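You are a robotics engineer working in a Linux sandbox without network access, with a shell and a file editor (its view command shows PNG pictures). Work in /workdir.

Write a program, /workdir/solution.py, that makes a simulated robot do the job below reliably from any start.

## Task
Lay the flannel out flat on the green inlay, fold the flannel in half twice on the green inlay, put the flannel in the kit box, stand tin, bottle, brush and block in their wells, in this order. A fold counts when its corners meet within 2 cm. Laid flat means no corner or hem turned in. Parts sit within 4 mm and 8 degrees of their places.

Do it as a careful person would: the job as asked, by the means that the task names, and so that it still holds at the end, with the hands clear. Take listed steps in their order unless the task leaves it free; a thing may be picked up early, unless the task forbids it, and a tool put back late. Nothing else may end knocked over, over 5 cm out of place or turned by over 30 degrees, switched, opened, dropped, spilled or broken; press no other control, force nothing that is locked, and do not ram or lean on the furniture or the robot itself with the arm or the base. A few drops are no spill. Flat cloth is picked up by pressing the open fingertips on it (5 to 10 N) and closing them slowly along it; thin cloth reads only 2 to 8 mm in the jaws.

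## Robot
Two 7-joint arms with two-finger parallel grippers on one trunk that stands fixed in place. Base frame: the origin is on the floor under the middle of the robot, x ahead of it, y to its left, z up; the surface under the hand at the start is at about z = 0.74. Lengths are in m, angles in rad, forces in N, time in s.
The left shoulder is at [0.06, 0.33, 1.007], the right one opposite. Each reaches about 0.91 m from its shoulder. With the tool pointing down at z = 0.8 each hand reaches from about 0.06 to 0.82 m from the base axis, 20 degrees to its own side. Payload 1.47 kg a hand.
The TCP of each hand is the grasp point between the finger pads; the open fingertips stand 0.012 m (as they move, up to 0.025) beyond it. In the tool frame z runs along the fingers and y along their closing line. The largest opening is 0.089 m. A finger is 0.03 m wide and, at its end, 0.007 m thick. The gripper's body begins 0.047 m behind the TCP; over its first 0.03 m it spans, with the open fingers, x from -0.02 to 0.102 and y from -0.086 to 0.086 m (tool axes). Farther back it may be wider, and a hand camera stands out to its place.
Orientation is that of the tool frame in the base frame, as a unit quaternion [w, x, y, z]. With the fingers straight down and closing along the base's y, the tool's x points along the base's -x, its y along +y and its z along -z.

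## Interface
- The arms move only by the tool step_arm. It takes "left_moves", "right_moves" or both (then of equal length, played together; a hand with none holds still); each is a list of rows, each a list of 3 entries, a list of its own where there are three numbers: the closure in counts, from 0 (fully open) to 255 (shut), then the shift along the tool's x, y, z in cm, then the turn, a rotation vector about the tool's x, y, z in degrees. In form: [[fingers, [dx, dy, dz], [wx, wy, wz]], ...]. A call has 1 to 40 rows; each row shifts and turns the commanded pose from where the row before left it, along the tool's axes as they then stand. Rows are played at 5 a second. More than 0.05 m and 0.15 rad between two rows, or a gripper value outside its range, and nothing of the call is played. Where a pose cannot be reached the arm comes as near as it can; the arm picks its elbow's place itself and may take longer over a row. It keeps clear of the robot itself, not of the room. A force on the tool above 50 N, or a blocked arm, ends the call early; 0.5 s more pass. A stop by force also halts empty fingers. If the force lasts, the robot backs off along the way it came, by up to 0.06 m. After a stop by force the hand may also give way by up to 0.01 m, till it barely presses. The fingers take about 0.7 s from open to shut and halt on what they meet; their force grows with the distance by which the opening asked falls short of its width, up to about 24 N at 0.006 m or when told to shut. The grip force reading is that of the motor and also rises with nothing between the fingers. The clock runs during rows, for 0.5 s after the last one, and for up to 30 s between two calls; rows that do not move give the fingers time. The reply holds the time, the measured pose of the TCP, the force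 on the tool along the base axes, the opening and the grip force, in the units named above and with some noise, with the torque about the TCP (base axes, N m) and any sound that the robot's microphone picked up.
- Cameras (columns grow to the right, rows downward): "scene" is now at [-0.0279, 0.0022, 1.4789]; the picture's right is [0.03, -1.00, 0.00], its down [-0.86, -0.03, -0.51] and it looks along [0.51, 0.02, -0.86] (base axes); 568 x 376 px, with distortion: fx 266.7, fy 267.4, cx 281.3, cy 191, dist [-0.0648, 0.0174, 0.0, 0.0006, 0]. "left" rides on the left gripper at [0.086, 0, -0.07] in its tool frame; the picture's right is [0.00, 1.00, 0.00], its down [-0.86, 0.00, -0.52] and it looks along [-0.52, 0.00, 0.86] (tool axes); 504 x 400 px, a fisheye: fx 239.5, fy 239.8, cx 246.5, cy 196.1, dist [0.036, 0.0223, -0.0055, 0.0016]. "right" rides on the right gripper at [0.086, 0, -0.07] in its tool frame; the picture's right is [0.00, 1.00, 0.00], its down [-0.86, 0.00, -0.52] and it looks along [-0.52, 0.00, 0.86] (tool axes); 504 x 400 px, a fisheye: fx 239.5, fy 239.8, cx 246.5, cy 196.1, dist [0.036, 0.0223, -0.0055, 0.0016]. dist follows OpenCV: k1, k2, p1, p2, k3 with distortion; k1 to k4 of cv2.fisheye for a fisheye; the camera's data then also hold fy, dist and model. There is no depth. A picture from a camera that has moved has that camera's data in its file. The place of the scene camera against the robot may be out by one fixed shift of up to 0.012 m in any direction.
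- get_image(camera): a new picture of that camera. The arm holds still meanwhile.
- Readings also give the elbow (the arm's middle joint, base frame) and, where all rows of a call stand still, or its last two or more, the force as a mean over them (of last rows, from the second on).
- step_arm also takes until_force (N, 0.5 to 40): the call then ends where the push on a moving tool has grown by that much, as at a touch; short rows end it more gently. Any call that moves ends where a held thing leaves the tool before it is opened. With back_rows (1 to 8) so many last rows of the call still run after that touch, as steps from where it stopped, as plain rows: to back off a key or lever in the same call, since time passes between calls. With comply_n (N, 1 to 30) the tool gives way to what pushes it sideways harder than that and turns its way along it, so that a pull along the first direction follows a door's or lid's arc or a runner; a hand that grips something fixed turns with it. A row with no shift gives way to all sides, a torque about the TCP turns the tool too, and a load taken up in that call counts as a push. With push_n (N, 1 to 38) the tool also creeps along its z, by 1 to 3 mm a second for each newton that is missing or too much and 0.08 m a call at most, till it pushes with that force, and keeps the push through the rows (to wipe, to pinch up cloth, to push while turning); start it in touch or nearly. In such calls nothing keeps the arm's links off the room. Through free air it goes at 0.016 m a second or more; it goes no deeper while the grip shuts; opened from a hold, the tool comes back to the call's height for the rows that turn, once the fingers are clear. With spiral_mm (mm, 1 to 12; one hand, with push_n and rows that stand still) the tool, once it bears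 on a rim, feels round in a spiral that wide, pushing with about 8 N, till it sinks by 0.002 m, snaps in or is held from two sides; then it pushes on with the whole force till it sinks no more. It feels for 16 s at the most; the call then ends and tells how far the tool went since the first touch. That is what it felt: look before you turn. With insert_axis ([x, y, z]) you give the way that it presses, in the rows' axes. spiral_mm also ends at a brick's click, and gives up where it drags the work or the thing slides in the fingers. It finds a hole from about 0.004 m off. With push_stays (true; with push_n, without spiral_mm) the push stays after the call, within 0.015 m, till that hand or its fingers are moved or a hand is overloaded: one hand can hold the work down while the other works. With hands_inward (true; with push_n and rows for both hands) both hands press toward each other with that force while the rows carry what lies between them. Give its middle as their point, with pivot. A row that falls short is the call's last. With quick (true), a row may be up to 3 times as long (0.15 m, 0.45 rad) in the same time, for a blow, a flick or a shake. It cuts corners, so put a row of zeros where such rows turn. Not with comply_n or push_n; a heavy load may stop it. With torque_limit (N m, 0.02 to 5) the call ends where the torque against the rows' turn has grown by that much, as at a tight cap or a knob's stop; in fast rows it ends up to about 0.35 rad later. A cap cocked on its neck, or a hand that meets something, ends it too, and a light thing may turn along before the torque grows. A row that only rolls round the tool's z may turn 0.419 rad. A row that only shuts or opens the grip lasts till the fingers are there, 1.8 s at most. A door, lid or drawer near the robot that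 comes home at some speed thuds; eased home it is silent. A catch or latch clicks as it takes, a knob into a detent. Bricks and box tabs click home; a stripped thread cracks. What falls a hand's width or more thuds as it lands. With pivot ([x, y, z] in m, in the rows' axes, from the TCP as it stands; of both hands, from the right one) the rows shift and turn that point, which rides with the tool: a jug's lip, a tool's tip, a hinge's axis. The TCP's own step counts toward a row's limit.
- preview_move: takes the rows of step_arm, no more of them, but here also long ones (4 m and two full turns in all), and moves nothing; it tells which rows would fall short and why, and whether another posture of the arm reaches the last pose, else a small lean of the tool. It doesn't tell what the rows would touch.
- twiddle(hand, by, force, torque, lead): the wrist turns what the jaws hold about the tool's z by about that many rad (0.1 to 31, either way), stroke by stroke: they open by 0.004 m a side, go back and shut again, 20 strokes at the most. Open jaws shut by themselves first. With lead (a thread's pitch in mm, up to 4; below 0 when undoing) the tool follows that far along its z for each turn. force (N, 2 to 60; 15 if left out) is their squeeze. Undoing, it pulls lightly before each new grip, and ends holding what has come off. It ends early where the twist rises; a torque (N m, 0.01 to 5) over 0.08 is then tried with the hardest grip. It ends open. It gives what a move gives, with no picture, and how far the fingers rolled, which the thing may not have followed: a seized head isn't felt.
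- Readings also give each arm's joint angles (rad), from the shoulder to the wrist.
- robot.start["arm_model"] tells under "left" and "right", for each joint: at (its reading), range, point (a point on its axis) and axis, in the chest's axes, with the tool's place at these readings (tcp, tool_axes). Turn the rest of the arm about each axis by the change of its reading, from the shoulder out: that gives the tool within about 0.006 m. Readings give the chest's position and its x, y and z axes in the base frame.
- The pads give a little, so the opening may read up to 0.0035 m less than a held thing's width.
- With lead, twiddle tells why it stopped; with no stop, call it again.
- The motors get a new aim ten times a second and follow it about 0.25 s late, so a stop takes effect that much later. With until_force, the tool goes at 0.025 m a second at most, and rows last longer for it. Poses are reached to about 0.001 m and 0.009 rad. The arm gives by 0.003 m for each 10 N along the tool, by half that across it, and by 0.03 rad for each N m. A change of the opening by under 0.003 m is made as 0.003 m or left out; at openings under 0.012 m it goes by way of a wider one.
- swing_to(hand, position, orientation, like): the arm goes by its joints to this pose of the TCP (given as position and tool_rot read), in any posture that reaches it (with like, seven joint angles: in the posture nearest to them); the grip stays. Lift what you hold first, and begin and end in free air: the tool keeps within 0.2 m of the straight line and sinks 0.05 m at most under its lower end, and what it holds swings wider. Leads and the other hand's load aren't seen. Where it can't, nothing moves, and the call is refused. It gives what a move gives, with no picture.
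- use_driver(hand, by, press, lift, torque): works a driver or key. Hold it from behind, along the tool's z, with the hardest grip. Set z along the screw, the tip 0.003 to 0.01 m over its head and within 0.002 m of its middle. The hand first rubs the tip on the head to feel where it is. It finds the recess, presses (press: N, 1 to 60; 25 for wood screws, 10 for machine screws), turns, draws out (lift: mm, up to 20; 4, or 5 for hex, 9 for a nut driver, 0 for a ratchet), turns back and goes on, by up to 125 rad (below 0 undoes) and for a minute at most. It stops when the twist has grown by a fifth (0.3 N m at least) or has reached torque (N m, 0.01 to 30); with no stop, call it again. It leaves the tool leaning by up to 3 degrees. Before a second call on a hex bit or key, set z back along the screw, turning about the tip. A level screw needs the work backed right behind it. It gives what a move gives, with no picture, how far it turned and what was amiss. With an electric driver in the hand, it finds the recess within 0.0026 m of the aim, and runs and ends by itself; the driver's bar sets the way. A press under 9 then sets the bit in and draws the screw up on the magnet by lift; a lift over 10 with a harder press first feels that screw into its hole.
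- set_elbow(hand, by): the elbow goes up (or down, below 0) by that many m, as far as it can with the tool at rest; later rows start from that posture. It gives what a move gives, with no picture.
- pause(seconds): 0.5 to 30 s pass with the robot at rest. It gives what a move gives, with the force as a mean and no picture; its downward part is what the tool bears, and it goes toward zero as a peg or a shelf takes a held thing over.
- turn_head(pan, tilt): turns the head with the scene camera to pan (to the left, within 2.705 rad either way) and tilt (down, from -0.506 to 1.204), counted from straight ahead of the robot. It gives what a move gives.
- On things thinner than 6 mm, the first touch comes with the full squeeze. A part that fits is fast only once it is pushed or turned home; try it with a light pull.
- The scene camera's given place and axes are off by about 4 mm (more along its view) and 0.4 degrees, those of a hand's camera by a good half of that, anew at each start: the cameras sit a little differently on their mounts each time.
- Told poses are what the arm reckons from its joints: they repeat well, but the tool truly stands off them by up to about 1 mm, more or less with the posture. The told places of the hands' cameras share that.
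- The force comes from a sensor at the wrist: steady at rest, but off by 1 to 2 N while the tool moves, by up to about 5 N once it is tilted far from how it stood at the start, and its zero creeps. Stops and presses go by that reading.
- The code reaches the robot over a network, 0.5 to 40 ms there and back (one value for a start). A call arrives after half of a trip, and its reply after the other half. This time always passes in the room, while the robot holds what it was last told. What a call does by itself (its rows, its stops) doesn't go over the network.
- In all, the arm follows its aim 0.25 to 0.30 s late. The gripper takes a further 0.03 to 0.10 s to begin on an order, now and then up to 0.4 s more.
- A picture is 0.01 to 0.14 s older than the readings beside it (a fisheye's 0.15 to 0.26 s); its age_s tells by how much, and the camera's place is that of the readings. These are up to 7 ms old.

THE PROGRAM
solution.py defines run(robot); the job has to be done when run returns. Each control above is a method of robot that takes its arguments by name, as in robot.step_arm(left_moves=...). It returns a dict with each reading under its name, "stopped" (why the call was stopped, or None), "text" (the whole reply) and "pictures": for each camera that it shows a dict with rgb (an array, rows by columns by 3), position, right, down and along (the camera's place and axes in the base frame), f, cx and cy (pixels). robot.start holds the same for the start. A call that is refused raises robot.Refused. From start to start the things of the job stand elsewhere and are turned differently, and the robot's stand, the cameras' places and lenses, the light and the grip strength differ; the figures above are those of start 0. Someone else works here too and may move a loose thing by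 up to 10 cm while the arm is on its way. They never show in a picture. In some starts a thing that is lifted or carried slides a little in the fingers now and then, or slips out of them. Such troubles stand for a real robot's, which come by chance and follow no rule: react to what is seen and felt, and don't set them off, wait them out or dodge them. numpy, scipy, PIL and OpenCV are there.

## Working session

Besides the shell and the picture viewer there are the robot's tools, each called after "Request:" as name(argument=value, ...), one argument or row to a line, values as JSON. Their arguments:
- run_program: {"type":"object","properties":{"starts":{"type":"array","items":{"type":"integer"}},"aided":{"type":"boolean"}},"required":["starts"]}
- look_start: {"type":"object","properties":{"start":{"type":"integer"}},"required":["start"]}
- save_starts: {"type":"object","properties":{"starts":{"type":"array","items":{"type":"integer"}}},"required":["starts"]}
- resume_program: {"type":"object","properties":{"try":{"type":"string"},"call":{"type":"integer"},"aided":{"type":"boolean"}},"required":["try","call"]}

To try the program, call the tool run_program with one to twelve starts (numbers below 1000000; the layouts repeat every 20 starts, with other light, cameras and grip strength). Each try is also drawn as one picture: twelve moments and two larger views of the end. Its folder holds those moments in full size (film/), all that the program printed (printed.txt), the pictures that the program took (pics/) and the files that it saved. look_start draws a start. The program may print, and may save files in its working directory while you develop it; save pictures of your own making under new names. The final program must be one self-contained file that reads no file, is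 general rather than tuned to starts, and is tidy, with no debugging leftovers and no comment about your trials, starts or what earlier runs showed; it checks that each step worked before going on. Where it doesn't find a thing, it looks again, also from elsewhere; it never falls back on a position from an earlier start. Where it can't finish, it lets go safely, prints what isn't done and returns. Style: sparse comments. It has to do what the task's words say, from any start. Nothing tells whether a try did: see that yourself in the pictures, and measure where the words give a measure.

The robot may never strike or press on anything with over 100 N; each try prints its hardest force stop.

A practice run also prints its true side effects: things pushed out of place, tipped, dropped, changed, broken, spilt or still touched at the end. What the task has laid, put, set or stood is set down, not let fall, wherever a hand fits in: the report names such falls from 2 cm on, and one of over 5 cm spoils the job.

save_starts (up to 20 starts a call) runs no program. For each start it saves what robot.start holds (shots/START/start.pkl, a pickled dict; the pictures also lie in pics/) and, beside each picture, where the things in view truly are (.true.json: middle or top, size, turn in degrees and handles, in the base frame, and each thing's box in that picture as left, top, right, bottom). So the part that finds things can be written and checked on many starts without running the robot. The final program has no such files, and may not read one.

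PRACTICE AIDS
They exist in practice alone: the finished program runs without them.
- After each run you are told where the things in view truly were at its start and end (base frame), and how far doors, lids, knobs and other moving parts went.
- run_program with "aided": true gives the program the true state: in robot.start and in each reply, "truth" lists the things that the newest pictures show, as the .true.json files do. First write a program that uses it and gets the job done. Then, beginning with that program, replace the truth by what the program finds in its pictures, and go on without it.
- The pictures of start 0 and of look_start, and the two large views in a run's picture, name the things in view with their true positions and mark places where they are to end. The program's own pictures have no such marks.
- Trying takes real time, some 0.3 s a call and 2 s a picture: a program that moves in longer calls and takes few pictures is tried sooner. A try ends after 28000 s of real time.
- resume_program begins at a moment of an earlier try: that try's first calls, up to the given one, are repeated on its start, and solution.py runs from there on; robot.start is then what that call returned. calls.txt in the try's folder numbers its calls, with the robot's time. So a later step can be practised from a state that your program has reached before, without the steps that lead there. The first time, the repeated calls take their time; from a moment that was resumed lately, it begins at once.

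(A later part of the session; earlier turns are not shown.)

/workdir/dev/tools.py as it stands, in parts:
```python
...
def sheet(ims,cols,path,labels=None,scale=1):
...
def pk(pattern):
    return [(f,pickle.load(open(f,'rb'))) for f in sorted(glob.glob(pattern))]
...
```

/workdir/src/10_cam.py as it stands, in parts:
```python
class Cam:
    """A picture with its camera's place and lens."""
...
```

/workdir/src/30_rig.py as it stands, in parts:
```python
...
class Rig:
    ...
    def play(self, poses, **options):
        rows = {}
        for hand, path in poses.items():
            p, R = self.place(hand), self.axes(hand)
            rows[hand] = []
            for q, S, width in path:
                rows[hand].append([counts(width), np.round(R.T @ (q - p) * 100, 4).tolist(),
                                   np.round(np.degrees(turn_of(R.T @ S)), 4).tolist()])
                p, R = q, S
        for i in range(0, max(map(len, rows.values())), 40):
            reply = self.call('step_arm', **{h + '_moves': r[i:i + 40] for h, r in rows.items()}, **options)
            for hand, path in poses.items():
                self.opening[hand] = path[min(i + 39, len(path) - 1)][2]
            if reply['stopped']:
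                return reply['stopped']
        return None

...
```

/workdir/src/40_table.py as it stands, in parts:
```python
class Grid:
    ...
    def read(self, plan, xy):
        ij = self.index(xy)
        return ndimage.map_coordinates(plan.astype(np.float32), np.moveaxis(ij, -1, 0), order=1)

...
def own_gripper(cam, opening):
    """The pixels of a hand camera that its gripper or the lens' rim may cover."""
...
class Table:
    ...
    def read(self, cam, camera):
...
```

```bash
cd /workdir; ls runs/021_start0 | head -12; sed -n 76,82p runs/021_start0/calls.txt | cut -c1-400; for n in 2 4 5 9; do echo == $n; grep -v "get_image" runs/021_start$n/log.txt | grep -v "^# [0-9]* s[a-z_]*  t=[0-9.]* ([0-9]*)  \( \|\['hard\)" | grep -v "^BOX\|^CARRY True\|^PICK True" | sed "s/the force on the tool changed by as much as was asked; the commanded pose now//; s/; the commanded pose.*   r/ r/; s/{'name.*'centre'//; s/'size.*'yaw'//; s/(right hand)//; s/step_arm//" | cut -c1-170 | head -70; done
```

```text
calls.txt
film
film.png
log.txt
p003_cal.pkl
p005_cal.pkl
p007_cal.pkl
p009_cal.pkl
p011_cal.pkl
p013_cal.pkl
p015_cal.pkl
p018_cal.pkl
76 110.6 s swing_to
77 110.6 s get_image
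78 116.3 s swing_to
79 117.4 s swing_to
80 118.6 s step_arm
81 120.3 s step_arm
82 120.3 s get_image
== 2
SURVEY [0.424, -0.314] 270.187 ('tin', [0.6223, -0.355, 0.7636], 'tilt 3.8 match 0.77', ('err', [1.3, -0.0, 0.6], 0)) ('bottle', [0.6158, -0.4715, 0.7506], 'tilt 97.7 mat
INSPECT ('tin', [0.6216, -0.3544, 0.7627], 'tilt 1.5 match 0.82', ('err', [0.6, 0.6, -0.3], 0))
PLAN seat ([0.0, 0.0, -1.0], [0.52, -0.246, 0.766], -2)
HELD [3.172, 18.145, -1.188] [7.541, -0.709, 0.026] 0.7635 ('tin', [0.6216, -0.3544, 0.7627], 'tilt 0.0 match 0.82', ('err', [0.6, -0.4, -0.3], 0))
HELD [0.355, -0.116, 1.238] [-0.853, 3.603, 0.018] 0.766 ('tin', [0.5199, -0.2468, 0.7997], 'tilt 0.4 match 0.82', ('err', [0.9, 0.2, -0.3], 0))
INSERT True
SEATED False tin [0.5201, -0.2461] : [0.521, -0.246, 0.765], : -20.0, 'tilt': 0, 'foot_top_z': [0.748, 0.782]}
SURVEY [0.424, -0.313] 270.2808 ('tin', [0.5216, -0.2462, 0.7649], 'tilt 1.7 match 0.73', ('err', [0.6, -0.2, -0.1], 0)) ('bottle', [0.6159, -0.4718, 0.7485], 'tilt 97.7 
INSPECT ('tin', [0.5212, -0.2458, 0.765], 'tilt 1.1 match 0.78', ('err', [0.2, 0.2, -0.0], 0))
PLAN seat ([0.0, 0.0, -1.0], [0.521, -0.247, 0.766], 17)
HELD [0.03, 0.474, 0.072] [2.955, 4.232, 0.022] 0.5836 ('tin', [0.5212, -0.2458, 0.765], 'tilt 0.0 match 0.78', ('err', [0.2, 0.2, -0.0], 0))
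HELD [0.943, 0.84, 1.474] [-1.118, 4.048, 0.016] 0.7302 ('tin', [0.5205, -0.2477, 0.7995], 'tilt 0.2 match 0.78', ('err', [-0.5, 0.3, 0.5], 0))
INSERT True
SEATED True tin [0.5201, -0.2461] : [0.52, -0.247, 0.765], : 54.0, 'tilt': 0, 'foot_top_z': [0.748, 0.782]}
INSPECT ('bottle', [0.6155, -0.4705, 0.751], 'tilt 91.2 match 0.93', ('err', [-0.5, 0.5, 0.0], 90))
PLAN stand ([0.87, 0.0, -0.5], [0.62, 0.069, 0.776], -89)
# 108 swing_to  t=193.7 (28) stopped : the arm was blocked (hand on something outside); the commanded pose is now the measured  ['hardest press of base, trunk or arm so f
# 109 swing_to  t=195.7 (3) stopped : the arm was blocked (hand on something outside); the commanded pose is now the measured  ['hardest press of base, trunk or arm so fa
PICK False
INSPECT ('bottle', [0.6158, -0.4706, 0.7513], 'tilt 91.3 match 0.93', ('err', [-0.2, 0.4, 0.3], 90))
PLAN stand ([0.94, 0.0, -0.34], [0.62, 0.069, 0.776], -93)
HELD [-5.074, 0.462, 3.736] [0.425, 0.305, 1.16] 0.7613 ('bottle', [0.6158, -0.4706, 0.7513], 'tilt 91.3 match 0.93', ('err', [0.8, 0.4, 0.3], 90))
HELD [0.198, -0.401, 1.449] [0.191, 1.874, 0.539] 0.9977 ('bottle', [0.6203, 0.0696, 0.8325], 'tilt 0.1 match 0.93', ('err', [-0.7, -0.4, -0.5], 1))
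# 126   t=259.4 (12) stopped in row 20 :   ['hardest press of base, trunk or arm so far: 53 N', 'stops so far: 2'] r [0.6162, 0.0485, 0.7842] F[0.0, -0.8, 0.8] w0.0218/17
INSPECT ('bottle', [0.621, 0.0706, 0.7771], 'tilt 0.8 match 0.93', ('err', [-1.0, 0.6, 1.1], 0))
PLAN seat ([-0.0, -0.0, -1.0], [0.52, -0.296, 0.782], 43)
HELD [2.98, 1.999, -1.69] [5.641, -3.019, -0.035] 0.8692 ('bottle', [0.621, 0.0706, 0.7771], 'tilt 0.0 match 0.93', ('err', [-0.0, -0.4, 1.1], 0))
HELD [0.464, 2.686, 1.684] [6.174, -1.527, -0.039] 1.0109 ('bottle', [0.5194, -0.2957, 0.8307], 'tilt 0.3 match 0.93', ('err', [0.4, -0.7, 0.7], 0))
# 144   t=294.6 (9) stopped in row 25 :   ['hardest press of base, trunk or arm so far: 53 N', 'stops so far: 2'] r [0.5207, -0.2965, 0.8095] F[0.3, -0.1, 0.1] w0.0218/18
INSERT True
SEATED True bottle [0.5207, -0.2961] : [0.52, -0.296, 0.784], : -172.0, 'tilt': 0, 'foot_top_z': [0.748, 0.82]}
INSPECT ('brush', [0.6463, -0.2522, 0.7733], 'tilt 0.7 match 0.78', ('err', [0.3, -0.2, 0.3], 0))
PLAN seat ([-0.0, 0.0, -1.0], [0.521, -0.341, 0.774], 7)
HELD [-1.174, -1.678, 0.786] [-0.61, 0.252, -0.001] 0.8784 ('brush', [0.6463, -0.2522, 0.7733], 'tilt 0.0 match 0.78', ('err', [0.3, -1.2, 0.3], 0))
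HELD [-2.864, -0.875, 2.538] [-0.112, 1.11, -0.004] 0.8791 ('brush', [0.5205, -0.3415, 0.8087], 'tilt 0.2 match 0.78', ('err', [-1.5, 0.5, 0.7], 0))
# 168   t=330.9 (5) stopped in row 12 :   ['hardest press of base, trunk or arm so far: 53 N', 'stops so far: 2'] r [0.5222, -0.3425, 0.8139] F[0.0, 0.0, -0.6] w0.0337/17
# 169   t=333.8 (6) stopped in row 3 : it sank and bears again, or is held from two sides; the commanded pose is now t ['hardest press of base, trunk or arm so far: 53 N'
INSERT True
SEATED True brush [0.5214, -0.3411] : [0.522, -0.341, 0.775], : 154.0, 'tilt': 0, 'foot_top_z': [0.748, 0.802]}
INSPECT ('block', [0.5858, -0.2029, 0.7676], 'tilt 54.6 match 0.94', ('err', [-0.2, 0.1, 0.6], 55))
PLAN stand ([-0.57, 0.0, -0.82], [0.62, 0.069, 0.77], 0)
HELD [-1.027, -0.763, 1.913] [-0.151, 1.403, 0.104] 1.0456 ('block', [0.5858, -0.2029, 0.7676], 'tilt 54.6 match 0.94', ('err', [-0.2, 0.1, 0.6], 55))
HELD [-1.937, 0.049, 3.241] [-0.358, 0.914, 0.247] 0.9808 ('block', [0.6188, 0.0701, 0.7952], 'tilt 0.4 match 0.94', ('err', [-0.2, 0.1, 1.2], 1))
# 192   t=369.9 (5) stopped in row 14 :   ['hardest press of base, trunk or arm so far: 53 N', 'stops so far: 2'] r [0.6146, 0.0563, 0.7918] F[0.2, -0.2, 1.0] w0.0252/20.
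INSPECT ('block', [0.6221, 0.0695, 0.7694], 'tilt 0.2 match 0.90', ('err', [0.1, 0.5, -0.6], 0))
PLAN seat ([0.0, 0.0, -1.0], [0.522, -0.387, 0.776], 60)
HELD [-0.618, -0.432, 0.749] [0.199, -3.107, -0.006] 1.0107 ('block', [0.6221, 0.0695, 0.7694], 'tilt 0.0 match 0.90', ('err', [0.1, 0.5, -0.6], 0))
HELD [-0.265, -0.247, 0.015] [-0.074, -4.418, -0.008] 1.0609 ('block', [0.5205, -0.387, 0.8439], 'tilt 0.4 match 0.90', ('err', [-0.5, -1.0, -0.1], 0))
# 210   t=403.5 (4) stopped in row 13 :   ['hardest press of base, trunk or arm so far: 53 N', 'stops so far: 2'] r [0.5225, -0.3871, 0.818] F[0.7, -0.1, -0.3] w0.0248/16
INSERT True
   SHORT {'right': 0.005} ["right joints allow a turn about the tool's z of: [1.745, -4.363]", 'hardest press of base, trunk or arm so far: 53 N', 'stops so far: 2'] [0.3
SEATED True block [0.5219, -0.3843] : [0.523, -0.386, 0.778], : -179.0, 'tilt': 0, 'foot_top_z': [0.748, 0.808]}
== 4
SURVEY [0.361, -0.279] 175.5082 ('tin', [0.5425, -0.3032, 0.7618], 'tilt 19.0 match 0.52', ('err', [0.5, -3.2, 1.8], 10)) ('bottle', [0.5441, -0.2016, 0.7777], 'tilt 0.9 
INSPECT ('tin', [0.5417, -0.3001, 0.7612], 'tilt 10.3 match 0.66', ('err', [-0.3, -0.1, 1.2], 10))
PLAN stand ([0.0, -0.0, -1.0], [0.331, -0.04, 0.757], -7)
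HELD [1.636, 10.787, -1.993] [14.146, 13.342, -0.003] 0.6346 ('tin', [0.5417, -0.3001, 0.7612], 'tilt 10.3 match 0.66', ('err', [0.7, -0.1, 1.2], 10))
HELD [1.641, -17.034, 0.841] [-8.798, 11.357, 0.071] 0.5674 ('tin', [0.3312, -0.0405, 0.7989], 'tilt 0.3 match 0.66', ('err', [1.2, 0.5, 2.9], 1))
# 63   t=93.4 (5) stopped in row 14 :    r [0.3308, -0.0407, 0.7889] F[0.1, -0.1, 0.0] w0.0443/22.2
INSPECT ('tin', [0.3302, -0.0407, 0.758], 'tilt 2.7 match 0.62', ('err', [0.2, -0.7, 1.0], 0))
PLAN seat ([0.0, -0.0, -1.0], [0.42, -0.381, 0.766], 46)
HELD [-0.003, -1.031, 0.958] [0.153, 1.818, 0.006] 0.9143 ('tin', [0.3302, -0.0407, 0.758], 'tilt 0.0 match 0.62', ('err', [0.2, -0.7, 1.0], 0))
HELD [3.19, 3.341, -3.407] [17.063, 12.202, -0.054] 0.7902 ('tin', [0.4209, -0.3809, 0.7997], 'tilt 0.2 match 0.62', ('err', [-0.1, 0.1, 0.7], 0))
# 81   t=125.3 (8) stopped in row 23 :    r [0.4192, -0.3811, 0.7948] F[0.7, 0.3, 0.6] w0.0443/23.7
INSERT True
SEATED True tin [0.4198, -0.3812] : [0.42, -0.381, 0.765], : -141.0, 'tilt': 0, 'foot_top_z': [0.748, 0.782]}
INSPECT ('bottle', [0.5435, -0.2021, 0.7765], 'tilt 0.7 match 0.87', ('err', [-0.5, 0.9, 0.5], 0))
PLAN seat ([0.0, 0.0, -1.0], [0.37, -0.377, 0.782], 17)
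HELD [-0.267, -4.794, 0.577] [-5.801, -4.232, -0.019] 0.9636 ('bottle', [0.5435, -0.2021, 0.7765], 'tilt 0.0 match 0.87', ('err', [-0.5, -0.1, 0.5], 0))
HELD [0.144, -4.748, 0.903] [-6.448, -2.904, -0.023] 1.0393 ('bottle', [0.369, -0.377, 0.8196], 'tilt 0.3 match 0.87', ('err', [-1.0, -0.0, 0.6], 0))
# 105   t=165.3 (8) stopped in row 25 :    r [0.371, -0.3775, 0.8099] F[0.8, 0.3, 0.1] w0.022/24.6
INSERT True
SEATED True bottle [0.3701, -0.3773] : [0.371, -0.377, 0.784], : -22.0, 'tilt': 0, 'foot_top_z': [0.748, 0.82]}
INSPECT ('brush', [0.6677, -0.3856, 0.7581], 'tilt 87.4 match 0.72', ('err', [0.7, 0.4, 1.1], 90))
PLAN stand ([0.94, 0.0, -0.34], [0.571, 0.12, 0.767], -2)
HELD [3.18, 2.716, 4.642] [-3.16, 16.202, -8.313] 0.6578 ('brush', [0.6677, -0.3856, 0.7581], 'tilt 87.4 match 0.72', ('err', [0.7, -0.6, 1.1], 90))
HELD [-1.103, -0.983, 7.651] [0.386, 10.918, 1.234] 0.8509 ('brush', [0.5715, 0.1201, 0.7917], 'tilt 0.3 match 0.72', ('err', [-0.5, -0.9, 0.7], 3))
# 128   t=204.2 (5) stopped in row 13 :    r [0.5692, 0.1048, 0.7753] F[-1.3, 1.0, 0.7] w0.0335/24.1
INSPECT ('brush', [0.5718, 0.1208, 0.7686], 'tilt 0.7 match 0.64', ('err', [-0.2, -0.2, 1.6], 0))
PLAN seat ([0.0, 0.0, -1.0], [0.325, -0.374, 0.774], 44)
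HELD [-3.552, -1.176, 1.999] [-0.631, -6.26, 0.022] 0.7957 ('brush', [0.5718, 0.1208, 0.7686], 'tilt 0.0 match 0.64', ('err', [0.8, -0.2, 1.6], 0))
HELD [3.339, -1.474, -4.965] [-0.535, -7.761, 0.028] 0.8651 ('brush', [0.3236, -0.3733, 0.8102], 'tilt 0.1 match 0.64', ('err', [-0.4, -1.3, 5.2], 1))
# 146   t=236.6 (2) stopped in row 7 :  l  r [0.326, -0.3735, 0.8192] F[0.5, -0.2, 0.5] w0.0335/24.6
# 147   t=240.2 (6) stopped in row 3 : it sank and bears again, or is held from two sides; the commanded pose is now t  r [0.3256, -0.3738, 0.8019] F[0.4, 0.3, 1.7] w0.03
INSERT False
SEATED True brush [0.3254, -0.3735] : [0.325, -0.373, 0.775], : 23.0, 'tilt': 0, 'foot_top_z': [0.748, 0.802]}
INSPECT ('block', [0.6508, -0.0873, 0.7529], 'tilt 89.4 match 0.93', ('err', [0.8, 0.7, 0.9], 90))
PLAN stand ([0.87, -0.0, -0.5], [0.571, -0.04, 0.77], -107)
HELD [-2.38, 0.707, -0.016] [-0.106, -0.002, -0.185] 0.9905 ('block', [0.6508, -0.0873, 0.7529], 'tilt 89.4 match 0.93', ('err', [0.8, -0.3, -1.1], 90))
HELD [-1.818, -0.719, -0.347] [-0.065, 0.547, -0.109] 0.9952 ('block', [0.5707, -0.0402, 0.7951], 'tilt 0.1 match 0.93', ('err', [0.7, 0.8, 0.1], 179))
# 170   t=281.2 (5) stopped in row 14 :    r [0.5543, -0.0505, 0.782] F[0.5, -1.0, 1.6] w0.0248/24.8
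INSPECT ('block', [0.5699, -0.041, 0.7696], 'tilt 0.7 match 0.90', ('err', [-0.1, 0.0, -0.4], 180))
PLAN seat ([-0.17, 0.0, -0.98], [0.279, -0.37, 0.776], 30)
HELD [-1.323, -1.035, 0.539] [0.13, -2.333, -0.017] 1.0045 ('block', [0.5699, -0.041, 0.7696], 'tilt 0.0 match 0.90', ('err', [-0.1, -1.0, -0.4], 180))
HELD [0.31, -0.898, -0.518] [-0.456, -0.738, 0.08] 1.0367 ('block', [0.2803, -0.3704, 0.8137], 'tilt 0.3 match 0.90', ('err', [-0.7, -0.4, -0.3], 180))
# 189   t=316.0 (5) stopped in row 12 :    r [0.2844, -0.3708, 0.8188] F[0.0, 0.6, 0.4] w0.0248/24.3
# 190   t=318.9 (5) stopped in row 3 : it sank and bears again, or is held from two sides; the commanded pose is now t  r [0.2848, -0.3705, 0.8021] F[-0.1, 0.7, 0.6] w0.0
INSERT True
SURVEY [0.362, -0.278] 175.3533
SURVEY [0.363, -0.278] 175.3379
SURVEY [0.361, -0.278] 176.0972
TROUBLE the wells are not to be seen
== 5
SURVEY [0.469, -0.369] 270.4922 ('tin', [0.7028, -0.3357, 0.7661], 'tilt 2.2 match 0.77', ('err', [-1.2, 1.3, 3.1], 0)) ('bottle', [0.6273, -0.4221, 0.7667], 'tilt 63.8 m
INSPECT ('tin', [0.7025, -0.3374, 0.7638], 'tilt 0.4 match 0.88', ('err', [-1.5, -0.4, 0.8], 0))
PLAN seat ([0.0, -0.0, -1.0], [0.564, -0.304, 0.766], 30)
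HELD [0.541, 0.29, 0.853] [-1.71, 2.314, -0.01] 0.718 ('tin', [0.7025, -0.3374, 0.7638], 'tilt 0.0 match 0.88', ('err', [-1.5, -0.4, 0.8], 0))
HELD [5.268, 2.376, 2.134] [-2.385, 9.755, -0.019] 0.823 ('tin', [0.564, -0.305, 0.8], 'tilt 0.4 match 0.88', ('err', [-1.0, -2.0, 1.0], 0))
# 63   t=90.3 (4) stopped in row 12 :    r [0.5652, -0.3037, 0.8102] F[0.3, -0.3, -0.8] w0.0448/24.1
INSERT True
   SHORT {'right': 0.004} ["right joints allow a turn about the tool's z of: [4.538, -2.094]"] [-0.688, 0.346, 0.784, 2.04, -0.304, 0.876, -1.307]
SEATED True tin [0.5647, -0.3017] : [0.566, -0.302, 0.765], : 91.0, 'tilt': 0, 'foot_top_z': [0.748, 0.782]}
INSPECT ('bottle', [0.6263, -0.4205, 0.7675], 'tilt 62.0 match 0.91', ('err', [-1.7, 0.5, 1.5], 61))
PLAN stand ([-0.57, -0.0, -0.82], [0.431, 0.07, 0.776], -4)
HELD [-1.537, 0.721, 1.368] [0.085, -0.117, -0.06] 0.9423 ('bottle', [0.6263, -0.4205, 0.7675], 'tilt 62.0 match 0.91', ('err', [-1.7, 0.5, 1.5], 61))
HELD [-1.263, 0.647, 0.702] [-0.082, -0.387, 0.058] 0.9349 ('bottle', [0.4314, 0.0704, 0.8201], 'tilt 0.0 match 0.91', ('err', [-0.6, -2.6, 1.1], 1))
# 88   t=150.7 (6) stopped in row 18 :    r [0.4235, 0.0568, 0.7972] F[0.4, 1.0, 0.2] w0.0216/16.6
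INSPECT ('bottle', [0.4324, 0.072, 0.7772], 'tilt 0.4 match 0.92', ('err', [-0.6, -1.0, 1.2], 0))
PLAN seat ([0.0, -0.0, -1.0], [0.564, -0.352, 0.782], 55)
HELD [2.015, 1.75, -1.6] [4.324, -2.676, -0.0] 0.9654 ('bottle', [0.4324, 0.072, 0.7772], 'tilt 0.0 match 0.92', ('err', [0.4, -1.0, 1.2], 0))
HELD [-0.05, 3.145, 0.735] [4.663, -2.062, -0.0] 0.9686 ('bottle', [0.5648, -0.3512, 0.8327], 'tilt 0.0 match 0.92', ('err', [-1.2, -0.2, 1.7], 0))
# 106   t=186.2 (7) stopped in row 24 :    r [0.5644, -0.353, 0.8104] F[0.3, 0.1, 0.1] w0.022/17.2
INSERT True
SEATED True bottle [0.5638, -0.3516] : [0.565, -0.352, 0.784], : 120.0, 'tilt': 0, 'foot_top_z': [0.748, 0.82]}
INSPECT ('brush', [0.7153, -0.2679, 0.7739], 'tilt 0.8 match 0.79', ('err', [-0.7, -0.9, 0.9], 0))
PLAN seat ([-0.0, -0.0, -1.0], [0.563, -0.397, 0.774], 5)
HELD [-0.738, -0.504, 0.003] [0.457, 0.535, 0.002] 0.8495 ('brush', [0.7153, -0.2679, 0.7739], 'tilt 0.0 match 0.79', ('err', [-0.7, -0.9, 0.9], 0))
HELD [-3.581, 0.651, 2.717] [0.506, 0.619, 0.002] 0.8935 ('brush', [0.5633, -0.3964, 0.8104], 'tilt 0.1 match 0.79', ('err', [-0.7, -0.4, 1.4], 0))
# 130   t=225.7 (6) stopped in row 25 :    r [0.5644, -0.3966, 0.7967] F[0.6, 0.0, 0.2] w0.034/17.8
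INSERT True
SEATED True brush [0.5634, -0.3966] : [0.565, -0.397, 0.775], : -3.0, 'tilt': 0, 'foot_top_z': [0.748, 0.802]}
INSPECT ('block', [0.6105, -0.2187, 0.7541], 'tilt 89.6 match 0.91', ('err', [-1.5, -0.7, 2.1], 90))
PLAN stand ([0.87, 0.0, -0.5], [0.431, 0.07, 0.77], 167)
HELD [-0.517, 0.232, 0.06] [0.016, -0.399, 0.029] 1.0048 ('block', [0.6105, -0.2187, 0.7541], 'tilt 89.6 match 0.91', ('err', [-1.5, -0.7, 1.1], 90))
HELD [-1.011, -0.333, 0.795] [0.123, 0.53, 0.21] 0.8923 ('block', [0.4302, 0.0702, 0.7944], 'tilt 0.1 match 0.91', ('err', [-0.8, -1.8, 0.4], 0))
# 153   t=263.9 (5) stopped in row 14 :    r [0.4212, 0.0539, 0.7823] F[0.2, 0.6, 0.6] w0.0248/16.7
INSPECT ('block', [0.4646, 0.0906, 0.7694], 'tilt 0.1 match 0.88', ('err', [-0.4, -0.4, -0.6], 0))
PLAN seat ([0.0, 0.0, -1.0], [0.563, -0.443, 0.776], 74)
HELD [-1.085, 0.054, 0.362] [0.522, -2.567, 0.002] 1.0169 ('block', [0.4646, 0.0906, 0.7694], 'tilt 0.0 match 0.88', ('err', [0.6, -0.4, -0.6], 0))
HELD [-0.315, 0.311, -1.298] [-0.328, -2.159, 0.003] 1.0559 ('block', [0.5651, -0.4423, 0.8461], 'tilt 0.2 match 0.88', ('err', [-0.9, -1.3, -0.9], 0))
# 178   t=309.6 (11) stopped in row 26 :    r [0.5625, -0.443, 0.8022] F[0.4, -0.2, 0.3] w0.0248/16.7
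INSERT True
SEATED True block [0.5626, -0.4423] : [0.564, -0.442, 0.778], : -2.0, 'tilt': 0, 'foot_top_z': [0.748, 0.808]}
== 9
SURVEY [0.45, -0.158] 192.9317 ('tin', [0.6572, -0.2908, 0.7625], 'tilt 17.7 match 0.75', ('err', [0.2, 1.2, 0.5], 15)) ('bottle', [0.7137, -0.0584, 0.754], 'tilt 91.2 ma
INSPECT ('tin', [0.6577, -0.2922, 0.7622], 'tilt 16.2 match 0.87', ('err', [0.7, -0.2, 0.2], 15))
PLAN stand ([0.0, -0.0, -1.0], [0.621, 0.061, 0.757], 89)
HELD [0.175, 2.541, 0.523] [-1.843, 1.29, 0.009] 0.8643 ('tin', [0.6577, -0.2922, 0.7622], 'tilt 16.2 match 0.87', ('err', [-0.3, -0.2, 0.2], 15))
HELD [1.551, 1.068, 1.292] [0.955, 3.705, 0.033] 0.7327 ('tin', [0.6194, 0.0608, 0.7996], 'tilt 0.3 match 0.87', ('err', [-0.6, -0.2, 0.6], 1))
# 63   t=94.6 (6) stopped in row 15 :    r [0.6206, 0.0607, 0.7871] F[0.0, -0.2, 0.6] w0.0448/26.3
INSPECT ('tin', [0.6219, 0.0605, 0.7576], 'tilt 0.6 match 0.90', ('err', [0.9, 0.5, 0.6], 0))
PLAN seat ([-0.0, -0.0, -1.0], [0.535, -0.238, 0.766], 31)
HELD [-0.367, 2.268, -0.1] [1.311, 1.231, -0.005] 0.8277 ('tin', [0.6219, 0.0605, 0.7576], 'tilt 0.0 match 0.90', ('err', [-0.1, 0.5, 0.6], 0))
HELD [0.225, 2.025, -0.417] [3.054, 2.564, -0.011] 0.6715 ('tin', [0.5352, -0.2376, 0.7988], 'tilt 0.4 match 0.90', ('err', [0.2, 0.4, 0.8], 0))
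INSERT True
SEATED True tin [0.5352, -0.2379] : [0.535, -0.239, 0.765], : -18.0, 'tilt': 0, 'foot_top_z': [0.748, 0.782]}
INSPECT ('bottle', [0.7147, -0.058, 0.753], 'tilt 90.4 match 0.94', ('err', [0.7, 1.0, 2.0], 90))
PLAN stand None
PLAN stand None
PLAN stand None
PLAN stand None
PLAN stand ([0.94, 0.0, -0.34], [0.621, 0.061, 0.776], 87)
PLAN lay ([1.0, 0.0, -0.0], [0.621, 0.061, 0.751], 1)
HELD [-1.062, 0.143, -0.602] [-0.019, -3.39, 0.471] 0.9492 ('bottle', [0.7147, -0.058, 0.753], 'tilt 90.4 match 0.94', ('err', [0.7, -0.0, 2.0], 90))
HELD [-0.227, 0.967, -0.299] [-0.004, -0.855, 0.241] 1.0203 ('bottle', [0.6209, 0.0602, 0.8259], 'tilt 90.2 match 0.94', ('err', [-0.1, 1.2, 1.9], 90))
# 104   t=166.6 (7) stopped in row 20 :    r [0.6193, 0.0619, 0.7676] F[-0.1, -0.2, 1.2] w0.0216/26.1
INSPECT ('bottle', [0.6201, 0.0611, 0.7515], 'tilt 91.1 match 1.01', ('err', [1.1, 1.1, 0.5], 90))
PLAN stand ([0.94, 0.0, -0.34], [0.621, 0.061, 0.776], 87)
HELD [0.049, 2.416, 0.095] [0.069, 0.186, 0.19] 1.0149 ('bottle', [0.6201, 0.0611, 0.7515], 'tilt 91.1 match 1.01', ('err', [-1.9, 1.1, 0.5], 90))
HELD [0.423, 1.774, 0.623] [0.488, 2.292, 1.338] 1.003 ('bottle', [0.6206, 0.0605, 0.8004], 'tilt 0.2 match 1.01', ('err', [-1.4, 1.5, 0.4], 1))
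# 121   t=197.6 (4) stopped in row 12 :    r [0.599, 0.0574, 0.7858] F[-2.0, -0.8, 1.2] w0.022/26.9
INSPECT ('bottle', [0.6223, 0.06, 0.7778], 'tilt 0.8 match 0.94', ('err', [0.3, 0.0, 1.8], 0))
PLAN seat ([-0.0, -0.0, -1.0], [0.487, -0.249, 0.782], 28)
HELD [0.748, 0.47, -0.845] [-1.783, -1.064, -0.004] 0.8754 ('bottle', [0.6223, 0.06, 0.7778], 'tilt 0.0 match 0.94', ('err', [0.3, 1.0, 1.8], 0))
HELD [1.842, -2.19, -0.03] [-6.302, -3.116, -0.014] 0.9993 ('bottle', [0.4854, -0.2495, 0.8187], 'tilt 0.3 match 0.94', ('err', [0.4, 1.5, 1.7], 0))
# 139   t=228.6 (3) stopped in row 10 :    r [0.4889, -0.2491, 0.8273] F[-0.3, 0.6, 0.9] w0.022/25.9
# 140   t=231.8 (5) stopped in row 3 : it sank and bears again, or is held from two sides; the commanded pose is now t  r [0.4878, -0.2492, 0.8106] F[-0.2, 0.1, 1.0] w0.0
INSERT True
SEATED True bottle [0.4865, -0.2488] : [0.486, -0.25, 0.784], : 125.0, 'tilt': 0, 'foot_top_z': [0.748, 0.82]}
INSPECT ('brush', [0.6701, -0.108, 0.7743], 'tilt 1.6 match 0.81', ('err', [1.1, 0.0, 1.3], 0))
PLAN seat ([0.0, 0.0, -1.0], [0.443, -0.259, 0.774], -20)
HELD [0.007, -0.227, 0.152] [-0.444, 0.503, 0.001] 0.8528 ('brush', [0.6701, -0.108, 0.7743], 'tilt 0.0 match 0.81', ('err', [1.1, -1.0, 1.3], 0))
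HELD [-0.576, 0.339, -0.292] [-0.412, -2.175, -0.013] 0.8525 ('brush', [0.4422, -0.2597, 0.8217], 'tilt 0.2 match 0.81', ('err', [1.2, -0.7, 1.7], 0))
# 164   t=273.8 (7) stopped in row 25 :    r [0.4422, -0.2582, 0.7984] F[-0.1, 0.2, 0.5] w0.034/21.2
INSERT True
SEATED True brush [0.4425, -0.2585] : [0.442, -0.258, 0.775], : -45.0, 'tilt': 0, 'foot_top_z': [0.748, 0.802]}
INSPECT ('block', [0.641, -0.0597, 0.7758], 'tilt 0.6 match 0.95', ('err', [1.0, 0.3, -0.2], 0))
PLAN seat ([-0.0, -0.0, -1.0], [0.398, -0.269, 0.776], 0)
HELD [-0.195, 1.028, -0.534] [-0.074, -1.184, -0.0] 1.019 ('block', [0.641, -0.0597, 0.7758], 'tilt 0.0 match 0.95', ('err', [1.0, 0.3, -0.2], 0))
HELD [0.789, 1.222, -1.998] [-0.389, 0.342, 0.0] 1.0346 ('block', [0.3955, -0.2662, 0.8127], 'tilt 0.8 match 0.95', ('err', [0.5, 0.8, -0.3], 1))
   SHORT {'right': 0.004} ["right joints allow a turn about the tool's z of: [3.142, -3.84]", 'the right forearm leant on something, up to 39 N', 'hardest press of base, 
# 189   t=314.2 (5) stopped in row 11 :   ['hardest press of base, trunk or arm so far: 39 N'] r [0.3986, -0.2703, 0.8189] F[-0.3, 0.2, 1.0] w0.0248/26.0
# 190   t=319.9 (12) stopped in row 3 : it sank and bears again, or is held from two sides; the commanded pose is now t ['hardest press of base, trunk or arm so far: 39 N
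INSERT True
# 192   t=322.6 (2) stopped in row 5 : the arm was blocked (forearm on something outside); the commanded pose is now t ['hardest press of base, trunk or arm so far: 67 N'
SURVEY [0.447, -0.16] 192.6426
SEATED True block [0.3934, -0.2717] : [0.395, -0.272, 0.778], : -78.0, 'tilt': 0, 'foot_top_z': [0.748, 0.808]}
```

```bash
cd /workdir; python3 - <<'E'
exec(open('/workdir/dev/off.py').read())
L=pk('/workdir/runs/021_start9/p*_held.pkl')[:12]+pk('/workdir/runs/021_start4/p*_held.pkl')[6:12]
ims=[]
for f,d in L:
    c=Cam(d['pic']); h=own_gripper(c,d['last']['right_gripper_width']); im=c.rgb[...,::-1].copy()
    cv2.drawContours(im,cv2.findContours(h.astype(np.uint8),cv2.RETR_LIST,cv2.CHAIN_APPROX_NONE)[0],-1,(0,0,255),1); ims.append(im[100:360,110:390])
sheet(ims,6,'/tmp/a.png',[f.split('start')[1][:-9] for f,d in L])
E
```

```text
(no output)
```

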